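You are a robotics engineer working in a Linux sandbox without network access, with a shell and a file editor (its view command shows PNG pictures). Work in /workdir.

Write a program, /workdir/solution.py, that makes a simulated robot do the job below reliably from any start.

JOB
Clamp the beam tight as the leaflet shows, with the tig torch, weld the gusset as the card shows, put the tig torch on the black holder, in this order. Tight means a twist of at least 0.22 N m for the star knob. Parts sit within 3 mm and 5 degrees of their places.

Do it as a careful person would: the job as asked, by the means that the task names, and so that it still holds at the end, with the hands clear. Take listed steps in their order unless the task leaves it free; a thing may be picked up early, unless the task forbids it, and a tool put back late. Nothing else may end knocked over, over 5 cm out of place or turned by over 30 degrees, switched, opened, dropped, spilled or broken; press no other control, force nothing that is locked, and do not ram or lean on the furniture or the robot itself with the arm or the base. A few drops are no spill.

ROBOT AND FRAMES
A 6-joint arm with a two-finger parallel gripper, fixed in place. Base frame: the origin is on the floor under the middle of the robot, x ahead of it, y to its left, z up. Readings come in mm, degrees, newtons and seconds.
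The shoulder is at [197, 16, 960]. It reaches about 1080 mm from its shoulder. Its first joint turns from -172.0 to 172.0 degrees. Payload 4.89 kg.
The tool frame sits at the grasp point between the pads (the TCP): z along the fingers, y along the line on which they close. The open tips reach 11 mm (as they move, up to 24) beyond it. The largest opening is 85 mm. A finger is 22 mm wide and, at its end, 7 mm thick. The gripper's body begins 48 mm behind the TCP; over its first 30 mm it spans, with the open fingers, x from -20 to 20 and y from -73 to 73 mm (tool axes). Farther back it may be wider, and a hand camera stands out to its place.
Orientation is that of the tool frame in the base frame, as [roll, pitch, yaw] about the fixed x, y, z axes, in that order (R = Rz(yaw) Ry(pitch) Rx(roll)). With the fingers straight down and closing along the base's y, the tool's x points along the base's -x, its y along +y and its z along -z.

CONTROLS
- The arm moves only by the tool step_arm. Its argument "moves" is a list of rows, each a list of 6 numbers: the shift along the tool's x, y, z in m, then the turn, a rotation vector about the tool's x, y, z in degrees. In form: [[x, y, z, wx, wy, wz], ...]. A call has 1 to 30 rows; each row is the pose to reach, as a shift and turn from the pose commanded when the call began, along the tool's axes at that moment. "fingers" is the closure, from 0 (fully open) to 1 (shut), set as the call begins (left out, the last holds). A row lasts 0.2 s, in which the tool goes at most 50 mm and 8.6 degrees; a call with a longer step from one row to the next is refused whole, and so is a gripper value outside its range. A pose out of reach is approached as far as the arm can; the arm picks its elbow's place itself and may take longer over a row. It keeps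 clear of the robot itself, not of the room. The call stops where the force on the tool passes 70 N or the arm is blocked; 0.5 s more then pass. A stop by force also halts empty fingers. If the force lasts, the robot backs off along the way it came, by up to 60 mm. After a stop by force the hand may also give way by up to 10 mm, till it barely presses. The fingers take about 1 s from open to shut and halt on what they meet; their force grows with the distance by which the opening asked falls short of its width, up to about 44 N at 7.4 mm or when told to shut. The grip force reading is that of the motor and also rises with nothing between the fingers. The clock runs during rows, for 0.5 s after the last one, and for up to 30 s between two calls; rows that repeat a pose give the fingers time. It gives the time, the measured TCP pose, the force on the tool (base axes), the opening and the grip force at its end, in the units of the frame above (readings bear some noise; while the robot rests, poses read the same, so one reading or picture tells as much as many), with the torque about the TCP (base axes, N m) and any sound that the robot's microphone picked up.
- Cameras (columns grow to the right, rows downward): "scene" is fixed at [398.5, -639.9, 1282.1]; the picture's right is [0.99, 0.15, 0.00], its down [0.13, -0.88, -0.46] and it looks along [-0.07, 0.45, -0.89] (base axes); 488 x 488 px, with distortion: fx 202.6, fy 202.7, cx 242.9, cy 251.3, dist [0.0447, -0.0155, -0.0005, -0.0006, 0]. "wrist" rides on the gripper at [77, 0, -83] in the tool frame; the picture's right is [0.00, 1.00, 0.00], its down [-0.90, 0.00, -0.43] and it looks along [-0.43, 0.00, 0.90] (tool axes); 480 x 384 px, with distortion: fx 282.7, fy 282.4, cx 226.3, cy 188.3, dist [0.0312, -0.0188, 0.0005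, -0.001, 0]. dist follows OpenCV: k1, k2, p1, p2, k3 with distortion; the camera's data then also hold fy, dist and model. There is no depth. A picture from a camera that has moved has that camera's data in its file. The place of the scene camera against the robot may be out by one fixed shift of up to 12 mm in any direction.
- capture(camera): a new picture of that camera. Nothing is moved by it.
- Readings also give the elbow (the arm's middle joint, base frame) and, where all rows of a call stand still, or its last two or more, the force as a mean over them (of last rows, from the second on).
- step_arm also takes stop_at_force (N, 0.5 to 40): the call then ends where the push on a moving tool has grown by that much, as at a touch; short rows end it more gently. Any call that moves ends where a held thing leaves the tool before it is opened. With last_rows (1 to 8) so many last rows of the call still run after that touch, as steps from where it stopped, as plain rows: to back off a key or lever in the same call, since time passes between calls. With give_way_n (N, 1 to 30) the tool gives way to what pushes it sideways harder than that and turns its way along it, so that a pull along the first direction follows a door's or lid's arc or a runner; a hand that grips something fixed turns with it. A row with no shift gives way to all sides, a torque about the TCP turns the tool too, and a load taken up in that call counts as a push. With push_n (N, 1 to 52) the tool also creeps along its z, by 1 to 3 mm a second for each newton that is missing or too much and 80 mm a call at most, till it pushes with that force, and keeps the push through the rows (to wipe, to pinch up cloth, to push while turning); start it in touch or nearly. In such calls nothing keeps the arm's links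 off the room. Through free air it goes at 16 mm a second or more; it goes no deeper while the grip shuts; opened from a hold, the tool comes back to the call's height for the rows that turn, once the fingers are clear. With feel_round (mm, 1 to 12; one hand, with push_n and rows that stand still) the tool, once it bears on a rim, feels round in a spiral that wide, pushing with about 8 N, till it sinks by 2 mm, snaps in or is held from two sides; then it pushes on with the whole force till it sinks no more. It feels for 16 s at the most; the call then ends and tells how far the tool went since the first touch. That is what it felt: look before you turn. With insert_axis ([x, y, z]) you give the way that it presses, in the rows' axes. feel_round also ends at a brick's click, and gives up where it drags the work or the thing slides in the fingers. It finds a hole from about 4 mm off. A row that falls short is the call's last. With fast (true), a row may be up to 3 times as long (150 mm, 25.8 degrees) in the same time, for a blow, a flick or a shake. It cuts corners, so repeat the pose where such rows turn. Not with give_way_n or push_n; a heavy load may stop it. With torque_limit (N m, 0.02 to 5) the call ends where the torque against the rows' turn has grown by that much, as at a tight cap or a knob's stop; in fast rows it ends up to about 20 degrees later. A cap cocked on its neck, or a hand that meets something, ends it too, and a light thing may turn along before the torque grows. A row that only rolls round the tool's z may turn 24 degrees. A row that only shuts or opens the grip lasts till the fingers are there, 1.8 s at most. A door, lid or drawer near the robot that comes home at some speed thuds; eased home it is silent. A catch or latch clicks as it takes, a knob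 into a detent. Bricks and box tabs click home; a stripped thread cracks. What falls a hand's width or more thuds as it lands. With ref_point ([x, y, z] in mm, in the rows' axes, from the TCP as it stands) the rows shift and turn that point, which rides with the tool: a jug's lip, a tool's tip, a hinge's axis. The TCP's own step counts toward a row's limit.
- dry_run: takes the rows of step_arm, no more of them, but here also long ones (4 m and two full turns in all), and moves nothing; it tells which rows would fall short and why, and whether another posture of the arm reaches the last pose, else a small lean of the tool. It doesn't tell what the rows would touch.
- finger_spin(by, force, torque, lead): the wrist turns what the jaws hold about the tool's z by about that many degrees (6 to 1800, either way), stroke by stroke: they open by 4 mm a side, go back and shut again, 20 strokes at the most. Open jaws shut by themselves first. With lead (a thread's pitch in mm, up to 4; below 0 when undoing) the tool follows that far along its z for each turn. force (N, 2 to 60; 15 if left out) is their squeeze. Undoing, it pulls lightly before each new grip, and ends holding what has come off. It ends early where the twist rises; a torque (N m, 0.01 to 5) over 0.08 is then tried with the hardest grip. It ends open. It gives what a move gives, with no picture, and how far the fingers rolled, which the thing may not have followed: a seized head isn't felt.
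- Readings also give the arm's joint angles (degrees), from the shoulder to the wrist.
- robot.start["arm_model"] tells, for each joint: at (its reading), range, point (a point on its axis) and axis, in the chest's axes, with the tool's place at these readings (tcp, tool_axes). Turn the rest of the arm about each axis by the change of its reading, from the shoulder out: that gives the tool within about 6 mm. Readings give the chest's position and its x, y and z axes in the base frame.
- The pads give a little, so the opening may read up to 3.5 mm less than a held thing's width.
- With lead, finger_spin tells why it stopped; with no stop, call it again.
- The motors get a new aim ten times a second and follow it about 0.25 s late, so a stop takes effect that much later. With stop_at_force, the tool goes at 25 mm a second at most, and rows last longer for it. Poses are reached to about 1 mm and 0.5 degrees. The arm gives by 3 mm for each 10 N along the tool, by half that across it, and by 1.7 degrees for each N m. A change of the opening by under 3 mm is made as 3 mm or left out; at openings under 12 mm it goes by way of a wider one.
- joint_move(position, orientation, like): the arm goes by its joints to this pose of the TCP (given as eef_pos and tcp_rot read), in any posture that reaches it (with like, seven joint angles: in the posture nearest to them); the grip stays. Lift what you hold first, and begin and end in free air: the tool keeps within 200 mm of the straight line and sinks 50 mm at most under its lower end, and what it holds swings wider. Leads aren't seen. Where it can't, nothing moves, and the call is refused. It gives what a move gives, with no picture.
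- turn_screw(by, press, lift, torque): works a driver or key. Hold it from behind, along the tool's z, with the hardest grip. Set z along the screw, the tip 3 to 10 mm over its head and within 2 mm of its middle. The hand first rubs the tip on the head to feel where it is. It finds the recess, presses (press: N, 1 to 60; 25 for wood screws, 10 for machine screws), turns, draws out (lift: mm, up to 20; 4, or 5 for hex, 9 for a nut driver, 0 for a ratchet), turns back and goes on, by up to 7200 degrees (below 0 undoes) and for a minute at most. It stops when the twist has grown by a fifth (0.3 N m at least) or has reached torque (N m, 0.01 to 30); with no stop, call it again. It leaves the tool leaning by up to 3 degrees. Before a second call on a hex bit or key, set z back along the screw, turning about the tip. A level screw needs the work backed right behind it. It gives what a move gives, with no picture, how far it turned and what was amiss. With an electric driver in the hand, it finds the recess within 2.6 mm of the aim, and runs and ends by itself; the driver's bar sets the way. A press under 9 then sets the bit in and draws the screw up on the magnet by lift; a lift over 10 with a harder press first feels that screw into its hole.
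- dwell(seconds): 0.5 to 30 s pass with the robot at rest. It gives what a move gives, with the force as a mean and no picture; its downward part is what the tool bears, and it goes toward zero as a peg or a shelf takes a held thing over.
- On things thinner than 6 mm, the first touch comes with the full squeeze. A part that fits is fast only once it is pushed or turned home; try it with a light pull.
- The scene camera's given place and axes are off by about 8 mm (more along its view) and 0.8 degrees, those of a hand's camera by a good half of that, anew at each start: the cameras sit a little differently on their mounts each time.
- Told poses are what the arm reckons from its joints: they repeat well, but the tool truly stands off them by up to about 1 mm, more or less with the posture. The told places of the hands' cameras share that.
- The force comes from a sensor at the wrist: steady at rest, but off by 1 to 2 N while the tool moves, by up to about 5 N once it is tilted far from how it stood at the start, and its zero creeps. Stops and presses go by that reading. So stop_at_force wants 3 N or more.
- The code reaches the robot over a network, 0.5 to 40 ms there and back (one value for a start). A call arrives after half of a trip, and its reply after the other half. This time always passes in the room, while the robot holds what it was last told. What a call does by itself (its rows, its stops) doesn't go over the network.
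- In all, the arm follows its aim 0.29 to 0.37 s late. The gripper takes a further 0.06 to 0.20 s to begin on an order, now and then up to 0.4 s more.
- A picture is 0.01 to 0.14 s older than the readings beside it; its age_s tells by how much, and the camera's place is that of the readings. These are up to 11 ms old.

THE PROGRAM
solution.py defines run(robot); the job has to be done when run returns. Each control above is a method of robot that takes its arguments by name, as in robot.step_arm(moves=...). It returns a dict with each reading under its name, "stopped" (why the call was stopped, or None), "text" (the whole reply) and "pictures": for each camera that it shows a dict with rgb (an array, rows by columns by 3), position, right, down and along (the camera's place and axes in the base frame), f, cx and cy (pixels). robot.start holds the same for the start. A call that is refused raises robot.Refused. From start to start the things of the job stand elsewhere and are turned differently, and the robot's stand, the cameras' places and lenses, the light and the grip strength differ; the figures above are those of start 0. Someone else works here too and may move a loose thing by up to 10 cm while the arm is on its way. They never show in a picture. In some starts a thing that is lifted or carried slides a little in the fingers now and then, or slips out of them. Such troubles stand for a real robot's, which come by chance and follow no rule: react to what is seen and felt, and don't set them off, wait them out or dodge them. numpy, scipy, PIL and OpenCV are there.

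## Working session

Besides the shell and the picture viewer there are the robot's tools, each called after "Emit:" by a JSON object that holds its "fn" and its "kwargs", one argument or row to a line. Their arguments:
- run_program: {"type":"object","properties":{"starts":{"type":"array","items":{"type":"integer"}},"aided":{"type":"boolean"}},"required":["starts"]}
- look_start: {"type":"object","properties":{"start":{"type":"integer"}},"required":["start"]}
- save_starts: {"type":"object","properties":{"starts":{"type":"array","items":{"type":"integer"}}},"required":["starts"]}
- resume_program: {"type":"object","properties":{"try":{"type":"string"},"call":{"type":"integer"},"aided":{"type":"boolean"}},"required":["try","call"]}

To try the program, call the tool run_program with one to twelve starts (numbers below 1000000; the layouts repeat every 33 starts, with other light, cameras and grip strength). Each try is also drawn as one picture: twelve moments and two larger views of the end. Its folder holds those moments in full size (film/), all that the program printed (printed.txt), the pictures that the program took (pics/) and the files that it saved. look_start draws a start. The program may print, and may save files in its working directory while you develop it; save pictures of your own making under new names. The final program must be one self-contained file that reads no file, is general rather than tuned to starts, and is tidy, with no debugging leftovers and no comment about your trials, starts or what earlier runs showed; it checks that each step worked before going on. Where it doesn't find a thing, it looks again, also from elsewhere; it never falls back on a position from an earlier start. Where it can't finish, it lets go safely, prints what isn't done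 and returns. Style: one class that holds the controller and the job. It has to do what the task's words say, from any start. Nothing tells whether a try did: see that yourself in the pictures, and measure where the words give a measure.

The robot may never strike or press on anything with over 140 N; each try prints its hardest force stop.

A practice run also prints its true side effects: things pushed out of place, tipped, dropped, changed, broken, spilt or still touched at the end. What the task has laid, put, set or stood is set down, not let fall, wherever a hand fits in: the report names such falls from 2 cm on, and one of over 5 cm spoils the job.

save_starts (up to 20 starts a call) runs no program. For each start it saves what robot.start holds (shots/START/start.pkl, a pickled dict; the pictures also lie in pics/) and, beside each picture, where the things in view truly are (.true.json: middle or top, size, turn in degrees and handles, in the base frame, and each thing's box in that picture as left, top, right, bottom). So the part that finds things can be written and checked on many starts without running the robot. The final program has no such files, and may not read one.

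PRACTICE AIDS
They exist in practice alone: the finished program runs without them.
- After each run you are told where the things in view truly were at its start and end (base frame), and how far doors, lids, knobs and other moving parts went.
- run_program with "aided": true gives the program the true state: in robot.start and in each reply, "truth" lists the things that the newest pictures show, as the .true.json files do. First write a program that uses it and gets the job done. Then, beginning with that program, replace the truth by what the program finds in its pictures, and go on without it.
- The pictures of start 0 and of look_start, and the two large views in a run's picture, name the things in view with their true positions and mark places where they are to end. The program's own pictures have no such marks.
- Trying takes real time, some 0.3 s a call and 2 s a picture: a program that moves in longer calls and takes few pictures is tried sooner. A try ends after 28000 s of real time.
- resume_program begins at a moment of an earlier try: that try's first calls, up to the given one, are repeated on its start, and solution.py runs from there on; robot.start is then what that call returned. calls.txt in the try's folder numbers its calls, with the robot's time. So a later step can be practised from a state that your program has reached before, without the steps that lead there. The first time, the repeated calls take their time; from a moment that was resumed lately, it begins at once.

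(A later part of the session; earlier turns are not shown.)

Emit:
{"fn": "run_program", "kwargs": {
  "starts": [235,236,237,238,239,240,241,243,244,245,246,247]
}}

```text
start 235: the program ran to its end; ended at 1870 s after 717 calls; force stops 0; side effects: none; picture: runs/039_start235/film.png
truly, at the start (base frame, mm): locating pin middle [647.0, 32.0, 762.0], turned 162.0 degrees; locating pin middle [970.0, 160.0, 762.0], turned -153.0 degrees; locating pin middle [916.0, -57.0, 748.0], turned 86.0 degrees; locating pin middle [764.0, 111.0, 762.0], turned 4.0 degrees; locating pin middle [973.0, -20.0, 762.0], turned 41.0 degrees; locating pin middle [724.0, 54.0, 762.0], turned -156.0 degrees; short square tube middle [613.0, -266.0, 752.0], turned -96.0 degrees; flat bar middle [675.0, -230.0, 756.0], turned -90.0 degrees; channel rib middle [942.0, -283.0, 752.0], turned 179.0 degrees; channel rib middle [797.0, 214.0, 752.0], turned 54.0 degrees; gusset middle [640.0, -27.0, 753.0], turned 3.0 degrees; clamp strap middle [846.0, -654.0, 746.0], turned -144.0 degrees; clamp strap middle [700.0, -463.0, 746.0], turned 179.0 degrees; star knob middle [790.0, -518.0, 752.0], turned -71.0 degrees; tig torch middle [645.0, -547.0, 805.0], turned -90.0 degrees; black holder top [645.0, -545.0, 760.0], turned 90.0 degrees
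truly, at the end (base frame, mm): locating pin middle [772.0, -419.0, 767.0], turned 72.0 degrees; short square tube middle [773.0, -250.0, 770.0], turned -90.0 degrees; flat bar middle [840.0, -250.0, 770.0], turned -90.0 degrees; channel rib middle [810.0, -105.0, 770.0], turned 90.0 degrees; gusset middle [810.0, -251.0, 792.0], turned 90.0 degrees; clamp strap middle [811.0, -355.0, 789.0], turned 90.0 degrees; clamp strap middle [811.0, -145.0, 789.0], turned 90.0 degrees; star knob middle [810.0, -145.0, 808.0], turned 28.0 degrees; star knob middle [810.0, -355.0, 808.0], turned 35.0 degrees; tig torch middle [645.0, -548.0, 805.0], turned -90.0 degrees; black holder top [645.0, -545.0, 760.0], turned 90.0 degrees; tig torch lead middle [917.0, -760.0, 754.0]
The pin slipped out of the fingers.
The rib slipped out of the fingers.
The rib slipped out of the fingers.
The strap slipped out of the fingers.
The beam is clamped, the gusset is welded and the tig torch is on its holder.

start 236: the program ran to its end; ended at 1003 s after 388 calls; force stops 0; side effects: none; picture: runs/039_start236/film.png
truly, at the start (base frame, mm): locating pin middle [963.0, -8.0, 762.0], turned -34.0 degrees; locating pin middle [765.0, 113.0, 762.0], turned 23.0 degrees; locating pin middle [985.0, -107.0, 762.0], turned 79.0 degrees; locating pin middle [956.0, -198.0, 762.0], turned 146.0 degrees; short square tube middle [663.0, -175.0, 752.0], turned -92.0 degrees; flat bar middle [725.0, -130.0, 756.0], turned -90.0 degrees; channel rib middle [926.0, 323.0, 752.0], turned 108.0 degrees; channel rib middle [698.0, 172.0, 752.0], turned -11.0 degrees; gusset middle [685.0, 299.0, 753.0], turned 15.0 degrees; clamp strap middle [942.0, -395.0, 746.0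], turned 109.0 degrees; clamp strap middle [799.0, -541.0, 746.0], turned 77.0 degrees; star knob middle [786.0, -408.0, 752.0], turned -57.0 degrees; star knob middle [1009.0, -187.0, 752.0], turned -140.0 degrees; tig torch middle [695.0, -447.0, 805.0], turned -90.0 degrees; black holder top [695.0, -445.0, 760.0], turned 90.0 degrees
truly, at the end (base frame, mm): locating pin middle [822.0, -319.0, 767.0], turned 4.0 degrees; short square tube middle [822.0, -151.0, 770.0], turned -90.0 degrees; flat bar middle [889.0, -150.0, 770.0], turned -90.0 degrees; channel rib middle [859.0, -4.0, 770.0], turned 90.0 degrees; clamp strap middle [861.0, -44.0, 789.0], turned -90.0 degrees; star knob middle [860.0, -45.0, 807.0], turned -105.0 degrees; tig torch middle [695.0, -447.0, 805.0], turned -90.0 degrees; tig torch lead middle [965.0, -660.0, 754.0]
The beam is clamped, the gusset is welded and the tig torch is on its holder.

start 237: the program ran to its end; ended at 1246 s after 459 calls; force stops 0; side effects: none; picture: runs/039_start237/film.png
truly, at the start (base frame, mm): locating pin middle [580.0, -108.0, 762.0], turned 142.0 degrees; locating pin middle [840.0, 33.0, 762.0], turned -15.0 degrees; locating pin middle [859.0, -239.0, 762.0], turned -127.0 degrees; locating pin middle [789.0, 179.0, 762.0], turned 96.0 degrees; locating pin middle [859.0, -152.0, 762.0], turned 42.0 degrees; locating pin middle [784.0, -65.0, 762.0], turned -118.0 degrees; short square tube middle [479.0, -307.0, 752.0], turned 89.0 degrees; flat bar middle [523.0, -142.0, 752.0], turned -87.0 degrees; channel rib middle [646.0, -28.0, 752.0], turned -22.0 degrees; channel rib middle [831.0, -86.0, 752.0], turned 6.0 degrees; gusset middle [626.0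, 125.0, 753.0], turned -129.0 degrees; clamp strap middle [851.0, -348.0, 746.0], turned -133.0 degrees; clamp strap middle [716.0, -573.0, 746.0], turned -138.0 degrees; star knob middle [490.0, -533.0, 752.0], turned 135.0 degrees; star knob middle [843.0, -632.0, 752.0], turned -122.0 degrees; tig torch middle [545.0, -597.0, 805.0], turned -90.0 degrees
truly, at the end (base frame, mm): locating pin middle [673.0, -131.0, 767.0], turned -120.0 degrees; locating pin middle [651.0, -170.0, 767.0], turned 22.0 degrees; locating pin middle [673.0, -469.0, 767.0], turned -41.0 degrees; short square tube middle [673.0, -300.0, 770.0], turned 90.0 degrees; flat bar middle [740.0, -301.0, 770.0], turned -90.0 degrees; channel rib middle [711.0, -155.0, 770.0], turned 90.0 degrees; channel rib middle [712.0, -445.0, 770.0], turned -90.0 degrees; gusset middle [711.0, -300.0, 792.0], turned -92.0 degrees; clamp strap middle [711.0, -405.0, 789.0], turned 90.0 degrees; clamp strap middle [710.0, -195.0, 789.0], turned -90.0 degrees; star knob middle [710.0, -405.0, 808.0], turned 152.0 degrees; star knob middle [710.0, -195.0, 807.0], turned -107.0 degrees; tig torch middle [546.0, -598.0, 805.0], turned -90.0 degrees; tig torch lead middle [817.0, -809.0, 754.0]
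The strap slipped out of the fingers.
The beam is clamped, the gusset is welded and the tig torch is on its holder.

start 238: the program ran to its end; ended at 1415 s after 476 calls; force stops 0; side effects: none; picture: runs/039_start238/film.png
truly, at the start (base frame, mm): locating pin middle [776.0, 116.0, 762.0], turned -71.0 degrees; locating pin middle [363.0, -118.0, 762.0], turned -2.0 degrees; locating pin middle [707.0, 119.0, 762.0], turned -121.0 degrees; locating pin middle [615.0, 225.0, 762.0], turned -146.0 degrees; locating pin middle [708.0, 267.0, 762.0], turned 86.0 degrees; locating pin middle [762.0, -258.0, 762.0], turned -20.0 degrees; short square tube middle [418.0, -185.0, 752.0], turned -91.0 degrees; flat bar middle [567.0, 25.0, 752.0], turned -178.0 degrees; channel rib middle [371.0, 79.0, 752.0], turned 9.0 degrees; channel rib middle [507.0, 98.0, 752.0], turned -34.0 degrees; gusset middle [542.0, 246.0, 753.0], turned -51.0 degrees; clamp strap middle [532.0, -491.0, 746.0], turned -57.0 degrees; clamp strap middle [652.0, -501.0, 746.0], turned -102.0 degrees; star knob middle [706.0, -386.0, 752.0], turned 128.0 degrees; star knob middle [469.0, -354.0, 752.0], turned 179.0 degrees; tig torch middle [445.0, -497.0, 805.0], turned -90.0 degrees
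truly, at the end (base frame, mm): locating pin middle [572.0, -369.0, 767.0], turned -77.0 degrees; locating pin middle [572.0, -31.0, 767.0], turned 109.0 degrees; locating pin middle [551.0, -70.0, 767.0], turned -19.0 degrees; short square tube middle [572.0, -200.0, 770.0], turned -90.0 degrees; flat bar middle [639.0, -201.0, 770.0], turned 90.0 degrees; channel rib middle [609.0, -55.0, 770.0], turned -90.0 degrees; gusset middle [610.0, -200.0, 792.0], turned -90.0 degrees; clamp strap middle [609.0, -95.0, 789.0], turned 90.0 degrees; clamp strap middle [610.0, -305.0, 789.0], turned -90.0 degrees; star knob middle [610.0, -305.0, 807.0], turned 151.0 degrees; star knob middle [610.0, -95.0, 808.0], turned -85.0 degrees; tig torch middle [444.0, -497.0, 805.0], turned -90.0 degrees; black holder top [445.0, -495.0, 760.0], turned 90.0 degrees; tig torch lead middle [715.0, -710.0, 754.0]
The rib slipped out of the fingers.
The beam is clamped, the gusset is welded and the tig torch is on its holder.

start 239: the program ran to its end; ended at 1040 s after 390 calls; force stops 0; side effects: none; picture: runs/039_start239/film.png
truly, at the start (base frame, mm): locating pin middle [344.0, 423.0, 762.0], turned -62.0 degrees; locating pin middle [317.0, 503.0, 762.0], turned -126.0 degrees; locating pin middle [583.0, 726.0, 762.0], turned -12.0 degrees; locating pin middle [540.0, 712.0, 762.0], turned -45.0 degrees; locating pin middle [429.0, 415.0, 762.0], turned -174.0 degrees; locating pin middle [815.0, 481.0, 762.0], turned -11.0 degrees; short square tube middle [506.0, 275.0, 752.0], turned -46.0 degrees; flat bar middle [569.0, 315.0, 756.0], turned -45.0 degrees; channel rib middle [417.0, 488.0, 752.0], turned 110.0 degrees; channel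 rib middle [404.0, 570.0, 752.0], turned 114.0 degrees; gusset middle [286.0, 702.0, 753.0], turned -161.0 degrees; clamp strap middle [794.0, 151.0, 746.0], turned 62.0 degrees; clamp strap middle [883.0, 214.0, 746.0], turned -119.0 degrees; star knob middle [872.0, 85.0, 752.0], turned -76.0 degrees; star knob middle [648.0, 118.0, 752.0], turned 169.0 degrees; tig torch middle [772.0, 69.0, 805.0], turned -45.0 degrees
truly, at the end (base frame, mm): locating pin middle [728.0, 262.0, 767.0], turned -175.0 degrees; locating pin middle [532.0, 489.0, 767.0], turned 121.0 degrees; locating pin middle [544.0, 446.0, 767.0], turned -102.0 degrees; locating pin middle [617.0, 518.0, 767.0], turned -135.0 degrees; locating pin middle [771.0, 250.0, 767.0], turned 81.0 degrees; short square tube middle [652.0, 369.0, 770.0], turned -45.0 degrees; flat bar middle [700.0, 417.0, 770.0], turned -45.0 degrees; channel rib middle [780.0, 293.0, 770.0], turned -45.0 degrees; channel rib middle [576.0, 499.0, 770.0], turned -45.0 degrees; gusset middle [678.0, 396.0, 792.0], turned 135.0 degrees; clamp strap middle [604.0, 471.0, 789.0], turned 135.0 degrees; clamp strap middle [752.0, 322.0, 789.0], turned 135.0 degrees; star knob middle [605.0, 470.0, 808.0], turned 17.0 degrees; star knob middle [753.0, 322.0, 808.0], turned -157.0 degrees; tig torch middle [773.0, 68.0, 805.0], turned -45.0 degrees; tig torch lead middle [1114.0, 110.0, 754.0]
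The beam is clamped, the gusset is welded and the tig torch is on its holder.

start 240: the program ran to its end; ended at 1417 s after 558 calls; force stops 0; side effects: none; picture: runs/039_start240/film.png
truly, at the start (base frame, mm): locating pin middle [804.0, 477.0, 762.0], turned 162.0 degrees; locating pin middle [618.0, 222.0, 762.0], turned -121.0 degrees; locating pin middle [749.0, 419.0, 762.0], turned -177.0 degrees; locating pin middle [564.0, 259.0, 762.0], turned 32.0 degrees; locating pin middle [611.0, 121.0, 762.0], turned 32.0 degrees; locating pin middle [855.0, 111.0, 762.0], turned 140.0 degrees; short square tube middle [517.0, 18.0, 752.0], turned -88.0 degrees; flat bar middle [575.0, 20.0, 756.0], turned -90.0 degrees; channel rib middle [677.0, 477.0, 752.0], turned -95.0 degrees; channel rib middle [784.0, 224.0, 752.0], turned 176.0 degrees; gusset middle [540.0, 349.0, 753.0], turned 87.0 degrees; clamp strap middle [848.0, -79.0, 746.0], turned -120.0 degrees; clamp strap middle [715.0, -310.0, 746.0], turned 137.0 degrees; star knob middle [838.0, -252.0, 752.0], turned 107.0 degrees; star knob middle [604.0, -185.0, 752.0], turned -11.0 degrees; tig torch middle [545.0, -297.0, 805.0], turned -90.0 degrees
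truly, at the end (base frame, mm): locating pin middle [651.0, 131.0, 767.0], turned 64.0 degrees; locating pin middle [673.0, -169.0, 767.0], turned 157.0 degrees; locating pin middle [651.0, -130.0, 767.0], turned 108.0 degrees; locating pin middle [673.0, 169.0, 767.0], turned 25.0 degrees; short square tube middle [673.0, 0.0, 770.0], turned -90.0 degrees; flat bar middle [740.0, 0.0, 770.0], turned -90.0 degrees; channel rib middle [712.0, 145.0, 770.0], turned 90.0 degrees; channel rib middle [710.0, -145.0, 770.0], turned -90.0 degrees; gusset middle [711.0, 0.0, 792.0], turned 90.0 degrees; clamp strap middle [711.0, 105.0, 789.0], turned -90.0 degrees; clamp strap middle [711.0, -106.0, 789.0], turned -90.0 degrees; star knob middle [710.0, 105.0, 808.0], turned -146.0 degrees; star knob middle [710.0, -105.0, 808.0], turned 32.0 degrees; tig torch middle [546.0, -298.0, 805.0], turned -90.0 degrees; black holder top [545.0, -295.0, 760.0], turned 90.0 degrees; tig torch lead middle [816.0, -509.0, 754.0]
The pin slipped out of the fingers.
The strap slipped out of the fingers.
The beam is clamped, the gusset is welded and the tig torch is on its holder.

start 241: the program ran to its end; ended at 1070 s after 408 calls; force stops 0; side effects: none; picture: runs/039_start241/film.png
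truly, at the start (base frame, mm): locating pin middle [386.0, 855.0, 762.0], turned -14.0 degrees; locating pin middle [275.0, 844.0, 762.0], turned -50.0 degrees; locating pin middle [395.0, 653.0, 748.0], turned -174.0 degrees; locating pin middle [282.0, 522.0, 762.0], turned -120.0 degrees; locating pin middle [305.0, 604.0, 762.0], turned 164.0 degrees; locating pin middle [532.0, 658.0, 762.0], turned 79.0 degrees; short square tube middle [403.0, 378.0, 752.0], turned -38.0 degrees; flat bar middle [463.0, 421.0, 756.0], turned -45.0 degrees; channel rib middle [335.0, 653.0, 752.0], turned -47.0 degrees; channel rib middle [249.0, 571.0, 752.0], turned -109.0 degrees; gusset middle [219.0, 659.0, 753.0], turned -138.0 degrees; clamp strap middle [763.0, 345.0, 746.0], turned 137.0 degrees; clamp strap middle [748.0, 228.0, 746.0], turned -156.0 degrees; star knob middle [827.0, 320.0, 752.0], turned 158.0 degrees; star knob middle [795.0, 433.0, 752.0], turned 28.0 degrees; tig torch middle [666.0, 175.0, 805.0], turned -45.0 degrees
truly, at the end (base frame, mm): locating pin middle [427.0, 595.0, 767.0], turned -21.0 degrees; locating pin middle [623.0, 368.0, 767.0], turned 171.0 degrees; locating pin middle [439.0, 552.0, 767.0], turned 101.0 degrees; locating pin middle [666.0, 356.0, 767.0], turned 157.0 degrees; locating pin middle [511.0, 624.0, 767.0], turned 67.0 degrees; short square tube middle [546.0, 475.0, 770.0], turned -45.0 degrees; flat bar middle [593.0, 523.0, 770.0], turned -45.0 degrees; channel rib middle [676.0, 399.0, 770.0], turned 135.0 degrees; channel rib middle [471.0, 605.0, 770.0], turned 135.0 degrees; gusset middle [573.0, 502.0, 792.0], turned 135.0 degrees; clamp strap middle [647.0, 427.0, 789.0], turned 135.0 degrees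; clamp strap middle [499.0, 576.0, 789.0], turned -45.0 degrees; star knob middle [499.0, 576.0, 807.0], turned -167.0 degrees; star knob middle [647.0, 428.0, 807.0], turned 12.0 degrees; tig torch middle [666.0, 175.0, 805.0], turned -45.0 degrees; tig torch lead middle [1008.0, 216.0, 754.0]
The pin slipped out of the fingers.
The beam is clamped, the gusset is welded and the tig torch is on its holder.

start 243: the program ran to its end; ended at 1028 s after 377 calls; force stops 0; side effects: none; picture: runs/039_start243/film.png
truly, at the start (base frame, mm): locating pin middle [591.0, -276.0, 762.0], turned 144.0 degrees; locating pin middle [738.0, -334.0, 762.0], turned 20.0 degrees; locating pin middle [650.0, -335.0, 762.0], turned -70.0 degrees; locating pin middle [693.0, -308.0, 762.0], turned 44.0 degrees; locating pin middle [685.0, -215.0, 762.0], turned -160.0 degrees; locating pin middle [762.0, -261.0, 762.0], turned -174.0 degrees; short square tube middle [412.0, -449.0, 752.0], turned -131.0 degrees; flat bar middle [491.0, -463.0, 756.0], turned -135.0 degrees; channel rib middle [750.0, -590.0, 752.0], turned 62.0 degrees; channel rib middle [737.0, -172.0, 752.0], turned 65.0 degrees; gusset middle [892.0, -185.0, 753.0], turned 95.0 degrees; clamp strap middle [303.0, -865.0, 746.0], turned 169.0 degrees; clamp strap middle [315.0, -702.0, 746.0], turned 117.0 degrees; star knob middle [226.0, -596.0, 752.0], turned -64.0 degrees; star knob middle [391.0, -743.0, 752.0], turned -34.0 degrees; tig torch middle [246.0, -666.0, 805.0], turned -135.0 degrees
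truly, at the end (base frame, mm): locating pin middle [426.0, -666.0, 767.0], turned 76.0 degrees; locating pin middle [623.0, -440.0, 767.0], turned 96.0 degrees; short square tube middle [547.0, -546.0, 770.0], turned -135.0 degrees; flat bar middle [593.0, -594.0, 770.0], turned -135.0 degrees; channel rib middle [471.0, -676.0, 770.0], turned 45.0 degrees; channel rib middle [675.0, -471.0, 770.0], turned 45.0 degrees; gusset middle [573.0, -573.0, 792.0], turned 45.0 degrees; clamp strap middle [499.0, -648.0, 789.0], turned 45.0 degrees; clamp strap middle [646.0, -499.0, 789.0], turned -135.0 degrees; star knob middle [647.0, -499.0, 808.0], turned 47.0 degrees; star knob middle [499.0, -647.0, 808.0], turned -13.0 degrees; tig torch middle [246.0, -666.0, 805.0], turned -135.0 degrees; tig torch lead middle [287.0, -1008.0, 754.0]
The beam is clamped, the gusset is welded and the tig torch is on its holder.

start 244: the program ran to its end; ended at 1152 s after 442 calls; force stops 0; side effects: none; picture: runs/039_start244/film.png
truly, at the start (base frame, mm): locating pin middle [683.0, -367.0, 762.0], turned 84.0 degrees; locating pin middle [808.0, -316.0, 762.0], turned 169.0 degrees; locating pin middle [611.0, -753.0, 762.0], turned 91.0 degrees; locating pin middle [674.0, -627.0, 762.0], turned -45.0 degrees; locating pin middle [710.0, -259.0, 762.0], turned 162.0 degrees; locating pin middle [831.0, -352.0, 748.0], turned 137.0 degrees; short square tube middle [315.0, -516.0, 752.0], turned 42.0 degrees; flat bar middle [403.0, -561.0, 754.0], turned -122.0 degrees; channel rib middle [630.0, -213.0, 752.0], turned 9.0 degrees; channel rib middle [668.0, -299.0, 752.0], turned 159.0 degrees; gusset middle [587.0, -368.0, 753.0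], turned 122.0 degrees; clamp strap middle [302.0, -800.0, 746.0], turned 51.0 degrees; clamp strap middle [388.0, -868.0, 746.0], turned -61.0 degrees; star knob middle [180.0, -940.0, 752.0], turned -8.0 degrees; star knob middle [564.0, -779.0, 752.0], turned 166.0 degrees; tig torch middle [175.0, -737.0, 805.0], turned -135.0 degrees
truly, at the end (base frame, mm): locating pin middle [356.0, -736.0, 767.0], turned 9.0 degrees; short square tube middle [475.0, -617.0, 770.0], turned 45.0 degrees; flat bar middle [523.0, -664.0, 770.0], turned -135.0 degrees; channel rib middle [399.0, -745.0, 770.0], turned 45.0 degrees; tig torch middle [175.0, -738.0, 805.0], turned -135.0 degrees; tig torch lead middle [216.0, -1079.0, 754.0]
The beam is clamped, the gusset is welded and the tig torch is on its holder.

start 245: the program ran to its end; ended at 1075 s after 414 calls; force stops 0; side effects: none; picture: runs/039_start245/film.png
truly, at the start (base frame, mm): locating pin middle [756.0, -91.0, 762.0], turned -158.0 degrees; locating pin middle [880.0, 8.0, 762.0], turned 96.0 degrees; locating pin middle [501.0, -99.0, 762.0], turned 55.0 degrees; locating pin middle [864.0, -77.0, 762.0], turned -121.0 degrees; locating pin middle [642.0, 80.0, 762.0], turned 127.0 degrees; locating pin middle [554.0, -19.0, 762.0], turned -82.0 degrees; short square tube middle [518.0, -303.0, 752.0], turned -86.0 degrees; flat bar middle [575.0, -280.0, 756.0], turned -90.0 degrees; channel rib middle [871.0, -159.0, 752.0], turned -156.0 degrees; channel rib middle [586.0, 147.0, 752.0], turned 87.0 degrees; gusset middle [525.0, 63.0, 753.0], turned 73.0 degrees; clamp strap middle [658.0, -622.0, 746.0], turned -92.0 degrees; clamp strap middle [851.0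, -339.0, 746.0], turned 46.0 degrees; star knob middle [778.0, -570.0, 752.0], turned 19.0 degrees; star knob middle [847.0, -420.0, 752.0], turned -58.0 degrees; tig torch middle [545.0, -597.0, 805.0], turned -90.0 degrees
truly, at the end (base frame, mm): locating pin middle [673.0, -468.0, 767.0], turned -27.0 degrees; locating pin middle [651.0, -169.0, 767.0], turned 22.0 degrees; locating pin middle [672.0, -130.0, 767.0], turned 174.0 degrees; short square tube middle [673.0, -300.0, 770.0], turned -90.0 degrees; flat bar middle [740.0, -300.0, 770.0], turned -90.0 degrees; channel rib middle [711.0, -444.0, 770.0], turned -90.0 degrees; channel rib middle [711.0, -154.0, 770.0], turned 90.0 degrees; gusset middle [711.0, -300.0, 792.0], turned 90.0 degrees; clamp strap middle [710.0, -195.0, 789.0], turned -90.0 degrees; clamp strap middle [711.0, -404.0, 789.0], turned -90.0 degrees; star knob middle [710.0, -195.0, 807.0], turned 146.0 degrees; star knob middle [710.0, -405.0, 807.0], turned -92.0 degrees; tig torch middle [546.0, -598.0, 805.0], turned -90.0 degrees; tig torch lead middle [816.0, -810.0, 754.0]
The beam is clamped, the gusset is welded and the tig torch is on its holder.

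start 246: the program ran to its end; ended at 1463 s after 547 calls; force stops 0; side effects: none; picture: runs/039_start246/film.png
truly, at the start (base frame, mm): locating pin middle [601.0, -410.0, 762.0], turned 85.0 degrees; locating pin middle [735.0, -545.0, 762.0], turned 146.0 degrees; locating pin middle [850.0, -391.0, 762.0], turned -179.0 degrees; locating pin middle [639.0, -260.0, 762.0], turned -13.0 degrees; locating pin middle [572.0, -260.0, 762.0], turned 51.0 degrees; locating pin middle [574.0, -364.0, 762.0], turned 178.0 degrees; short square tube middle [393.0, -390.0, 752.0], turned -139.0 degrees; flat bar middle [385.0, -499.0, 756.0], turned -135.0 degrees; channel rib middle [836.0, -323.0, 752.0], turned 59.0 degrees; channel rib middle [772.0, -468.0, 752.0], turned 111.0 degrees; gusset middle [647.0, -344.0, 753.0], turned 138.0 degrees; clamp strap middle [609.0, -655.0, 746.0], turned -14.0 degrees; clamp strap middle [238.0, -763.0, 746.0], turned -139.0 degrees; star knob middle [262.0, -906.0, 752.0], turned -13.0 degrees; star knob middle [321.0, -859.0, 752.0], turned -177.0 degrees; tig torch middle [140.0, -702.0, 805.0], turned -135.0 degrees
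truly, at the end (base frame, mm): locating pin middle [516.0, -474.0, 767.0], turned -78.0 degrees; locating pin middle [321.0, -702.0, 767.0], turned 102.0 degrees; short square tube middle [440.0, -582.0, 770.0], turned -135.0 degrees; flat bar middle [488.0, -629.0, 770.0], turned -135.0 degrees; channel rib middle [570.0, -506.0, 770.0], turned 45.0 degrees; gusset middle [467.0, -608.0, 792.0], turned 44.0 degrees; clamp strap middle [541.0, -535.0, 789.0], turned -135.0 degrees; star knob middle [541.0, -534.0, 808.0], turned 48.0 degrees; tig torch middle [140.0, -702.0, 805.0], turned -135.0 degrees; tig torch lead middle [181.0, -1043.0, 754.0]
The pin slipped out of the fingers.
The pin slipped out of the fingers.
The square tube slipped out of the fingers.
The beam is clamped, the gusset is welded and the tig torch is on its holder.

start 247: the program ran to its end; ended at 1704 s after 568 calls; force stops 0; side effects: none; picture: runs/039_start247/film.png
truly, at the start (base frame, mm): locating pin middle [255.0, 533.0, 762.0], turned -96.0 degrees; locating pin middle [474.0, 719.0, 762.0], turned 63.0 degrees; locating pin middle [419.0, 406.0, 762.0], turned 76.0 degrees; locating pin middle [530.0, 495.0, 748.0], turned 47.0 degrees; locating pin middle [270.0, 385.0, 762.0], turned 27.0 degrees; locating pin middle [332.0, 635.0, 762.0], turned -92.0 degrees; short square tube middle [486.0, 170.0, 752.0], turned -49.0 degrees; flat bar middle [534.0, 209.0, 756.0], turned -45.0 degrees; channel rib middle [611.0, 480.0, 752.0], turned 24.0 degrees; channel rib middle [345.0, 508.0, 752.0], turned 3.0 degrees; gusset middle [355.0, 381.0, 753.0], turned -36.0 degrees; clamp strap middle [779.0, 372.0, 746.0], turned -150.0 degrees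; clamp strap middle [913.0, 127.0, 746.0], turned 113.0 degrees; star knob middle [910.0, 212.0, 752.0], turned -138.0 degrees; star knob middle [851.0, 14.0, 752.0], turned -100.0 degrees; tig torch middle [737.0, -37.0, 805.0], turned -45.0 degrees
truly, at the end (base frame, mm): locating pin middle [693.0, 156.0, 767.0], turned 152.0 degrees; locating pin middle [581.0, 412.0, 767.0], turned -30.0 degrees; locating pin middle [510.0, 340.0, 767.0], turned 39.0 degrees; locating pin middle [736.0, 144.0, 767.0], turned -48.0 degrees; locating pin middle [497.0, 383.0, 767.0], turned 164.0 degrees; short square tube middle [618.0, 263.0, 770.0], turned -45.0 degrees; flat bar middle [665.0, 310.0, 770.0], turned -45.0 degrees; channel rib middle [541.0, 392.0, 770.0], turned -45.0 degrees; channel rib middle [746.0, 188.0, 770.0], turned -45.0 degrees; gusset middle [644.0, 290.0, 792.0], turned -45.0 degrees; clamp strap middle [718.0, 216.0, 789.0], turned -45.0 degrees; clamp strap middle [569.0, 365.0, 789.0], turned 135.0 degrees; star knob middle [718.0, 216.0, 807.0], turned -170.0 degrees; star knob middle [569.0, 364.0, 807.0], turned -55.0 degrees; tig torch middle [736.0, -36.0, 805.0], turned -45.0 degrees; tig torch lead middle [1079.0, 3.0, 754.0]
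The rib slipped out of the fingers.
The beam is clamped, the gusset is welded and the tig torch is on its holder.
```

```bash
cd /workdir && cat ver.py | head -60 && python3 ver.py runs/039_start* && ls -la v/a.png && cat runs/039_start235/printed.txt
```

```text
import sys,glob,cv2,numpy as np,os
# per run: inspection after the weld, final wrist picture
cells=[]
for r in sys.argv[1:]:
    pics=sorted(glob.glob(r+'/pics/*_wrist.png'))
    after=cv2.imread(pics[-3]); last=cv2.imread(pics[-1])
    a=cv2.resize(after[10:310,200:440],(320,400),interpolation=cv2.INTER_CUBIC)
    b=cv2.resize(last[:,140:310],(177,400),interpolation=cv2.INTER_CUBIC)
    row=np.hstack([a,b]); cv2.putText(row,os.path.basename(r),(5,16),0,0.55,(0,255,255),2)
    cells.append(row)
while len(cells)%3: cells.append(np.zeros_like(cells[0]))
cv2.imwrite('v/a.png',np.vstack([np.hstack(cells[k:k+3]) for k in range(0,len(cells),3)]))
-rw-r--r-- 1 agent agent 3473908 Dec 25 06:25 v/a.png
The pin slipped out of the fingers.
The rib slipped out of the fingers.
The rib slipped out of the fingers.
The strap slipped out of the fingers.
The beam is clamped, the gusset is welded and the tig torch is on its holder.
```

View /workdir/runs/039_start244/film.png

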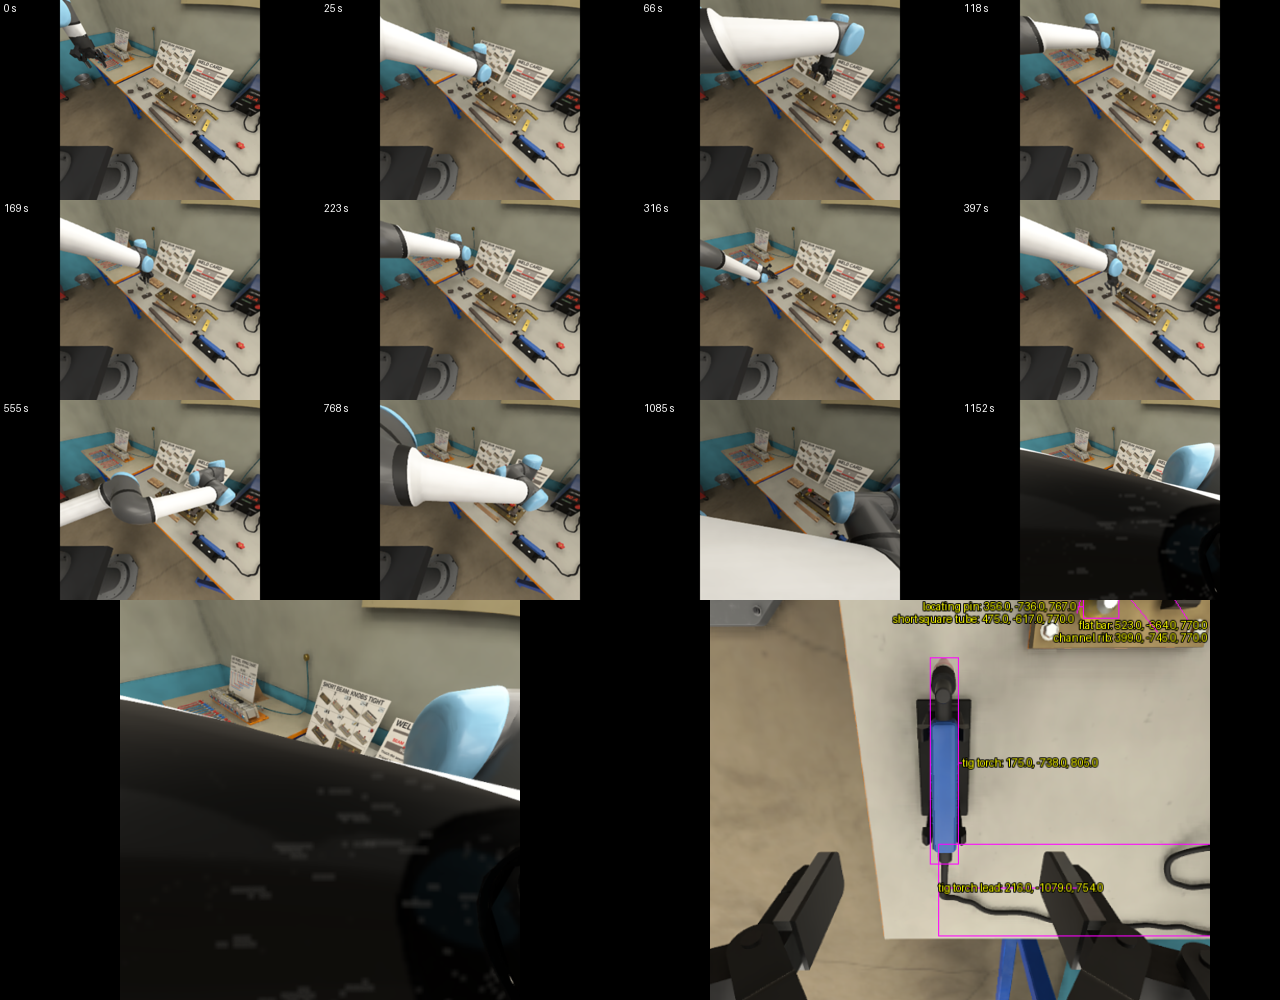

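View /workdir/v/a.png

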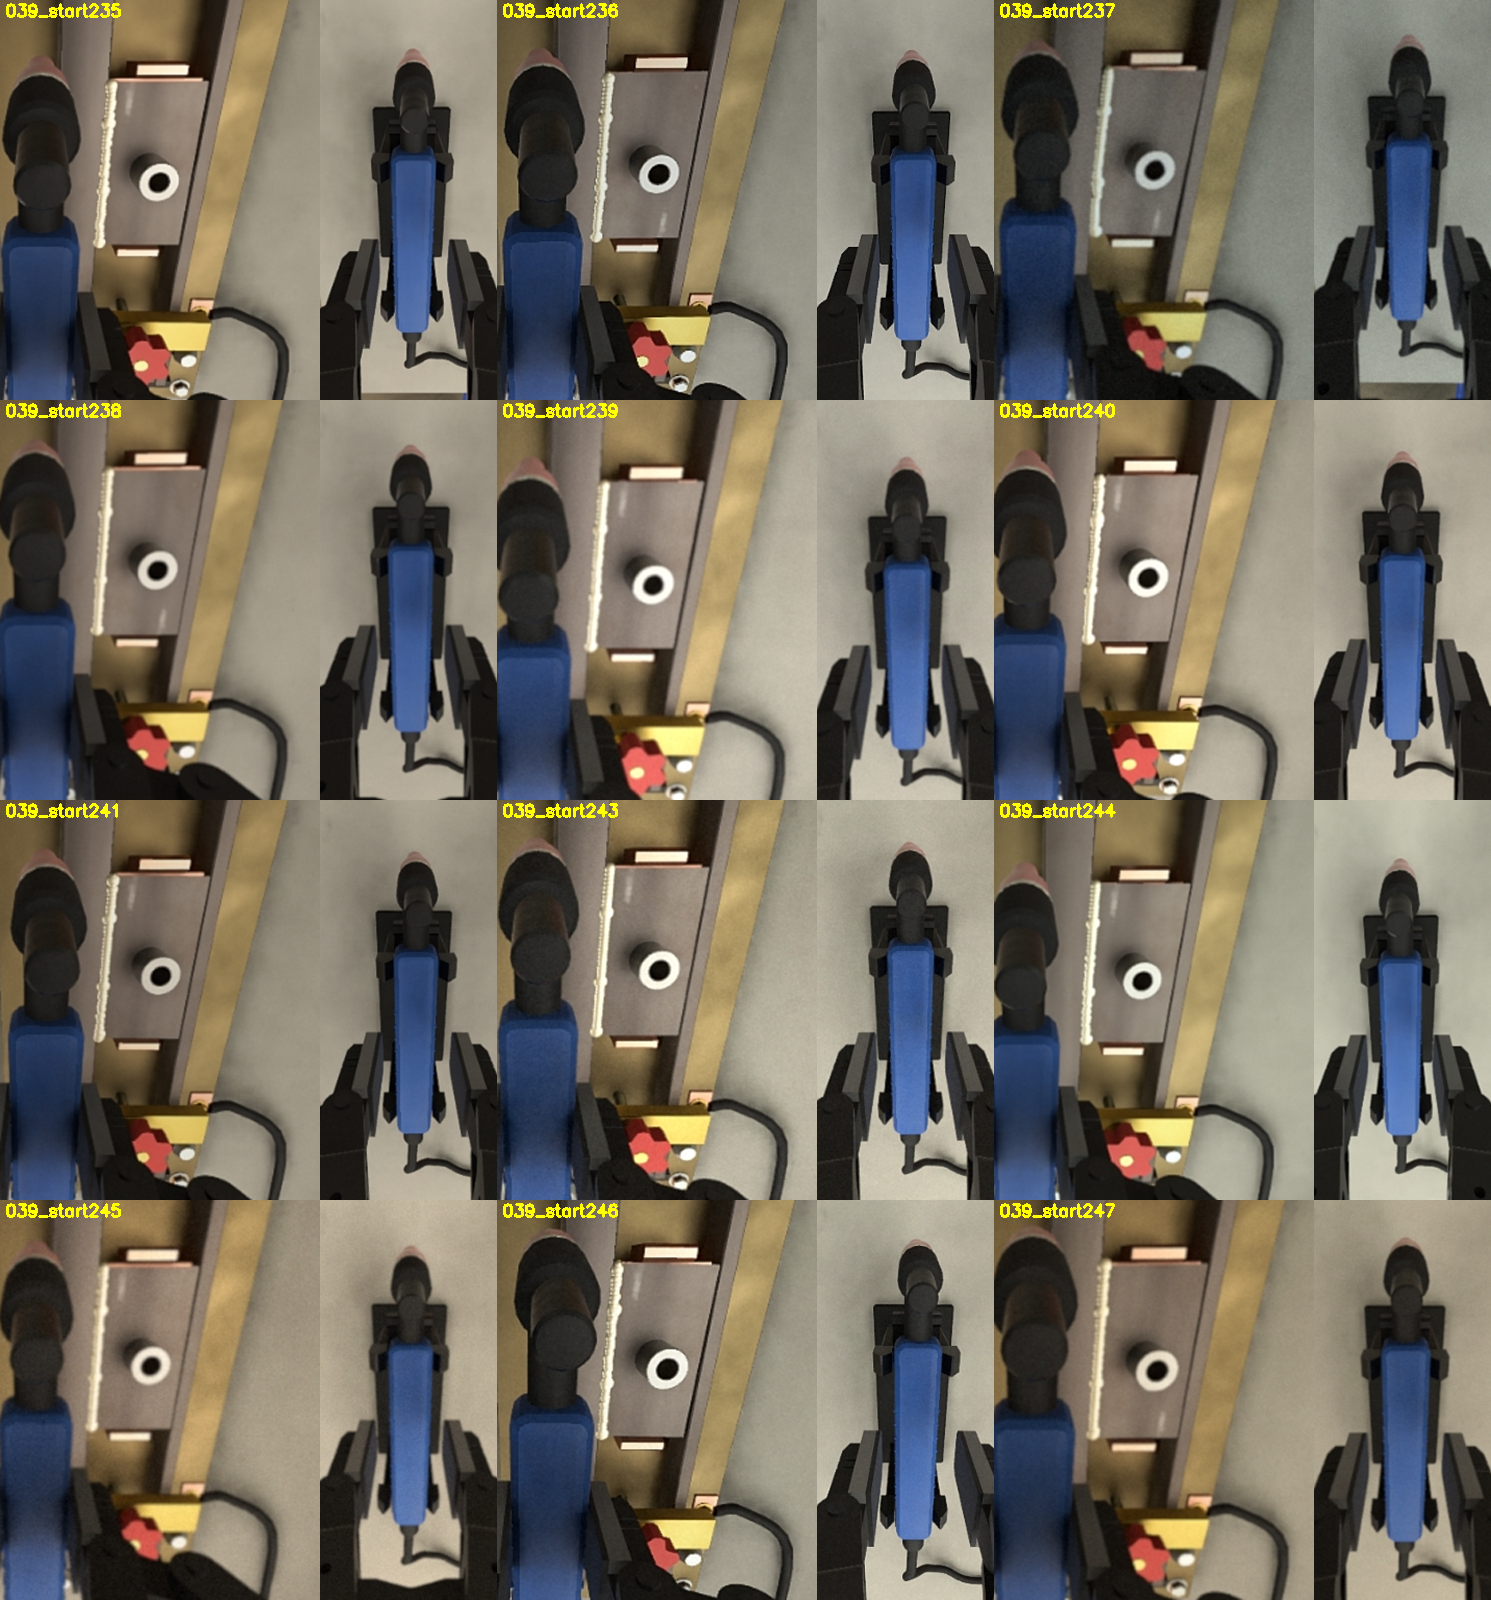

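```bash
cd /workdir && cmp solution.py final_v2.py && echo same; for b in 037 038 039; do for d in runs/${b}_start*; do n=$(grep -c "slipped" $d/printed.txt); echo "$d $n $(tail -1 $d/printed.txt | cut -c1-40)"; done; done | tee /tmp/t.txt | awk '{s+=$2; if($2>0)k++} END{print NR" tries; "k" with slips; "s" slips"}'; cat /tmp/t.txt; echo; cat runs/03[789]_start*/printed.txt | sort | uniq -c; grep -n "open(\|imwrite\|imread\|pickle\|truth" solution.py
```

```text
same
36 tries; 14 with slips; 33 slips
runs/037_start212 0 The beam is clamped, the gusset is welde
runs/037_start213 1 The beam is clamped, the gusset is welde
runs/037_start214 0 The beam is clamped, the gusset is welde
runs/037_start215 0 The beam is clamped, the gusset is welde
runs/037_start216 0 The beam is clamped, the gusset is welde
runs/037_start217 2 The beam is clamped, the gusset is welde
runs/037_start218 0 The beam is clamped, the gusset is welde
runs/037_start219 0 The beam is clamped, the gusset is welde
runs/037_start220 0 The beam is clamped, the gusset is welde
runs/037_start221 0 The beam is clamped, the gusset is welde
runs/037_start222 0 The beam is clamped, the gusset is welde
runs/037_start242 0 The beam is clamped, the gusset is welde
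runs/038_start223 0 The beam is clamped, the gusset is welde
runs/038_start224 0 The beam is clamped, the gusset is welde
runs/038_start225 0 The beam is clamped, the gusset is welde
runs/038_start226 0 The beam is clamped, the gusset is welde
runs/038_start227 3 The beam is clamped, the gusset is welde
runs/038_start228 3 The beam is clamped, the gusset is welde
runs/038_start229 0 The beam is clamped, the gusset is welde
runs/038_start230 5 The beam is clamped, the gusset is welde
runs/038_start231 0 The beam is clamped, the gusset is welde
runs/038_start232 0 The beam is clamped, the gusset is welde
runs/038_start233 2 The beam is clamped, the gusset is welde
runs/038_start234 4 The beam is clamped, the gusset is welde
runs/039_start235 4 The beam is clamped, the gusset is welde
runs/039_start236 0 The beam is clamped, the gusset is welde
runs/039_start237 1 The beam is clamped, the gusset is welde
runs/039_start238 1 The beam is clamped, the gusset is welde
runs/039_start239 0 The beam is clamped, the gusset is welde
runs/039_start240 2 The beam is clamped, the gusset is welde
runs/039_start241 1 The beam is clamped, the gusset is welde
runs/039_start243 0 The beam is clamped, the gusset is welde
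runs/039_start244 0 The beam is clamped, the gusset is welde
runs/039_start245 0 The beam is clamped, the gusset is welde
runs/039_start246 3 The beam is clamped, the gusset is welde
runs/039_start247 1 The beam is clamped, the gusset is welde

     36 The beam is clamped, the gusset is welded and the tig torch is on its holder.
      1 The flat bar slipped out of the fingers.
      1 The gusset slipped out of the fingers.
     17 The pin slipped out of the fingers.
      5 The rib slipped out of the fingers.
      2 The square tube slipped out of the fingers.
      4 The star knob slipped out of the fingers.
      3 The strap slipped out of the fingers.
```

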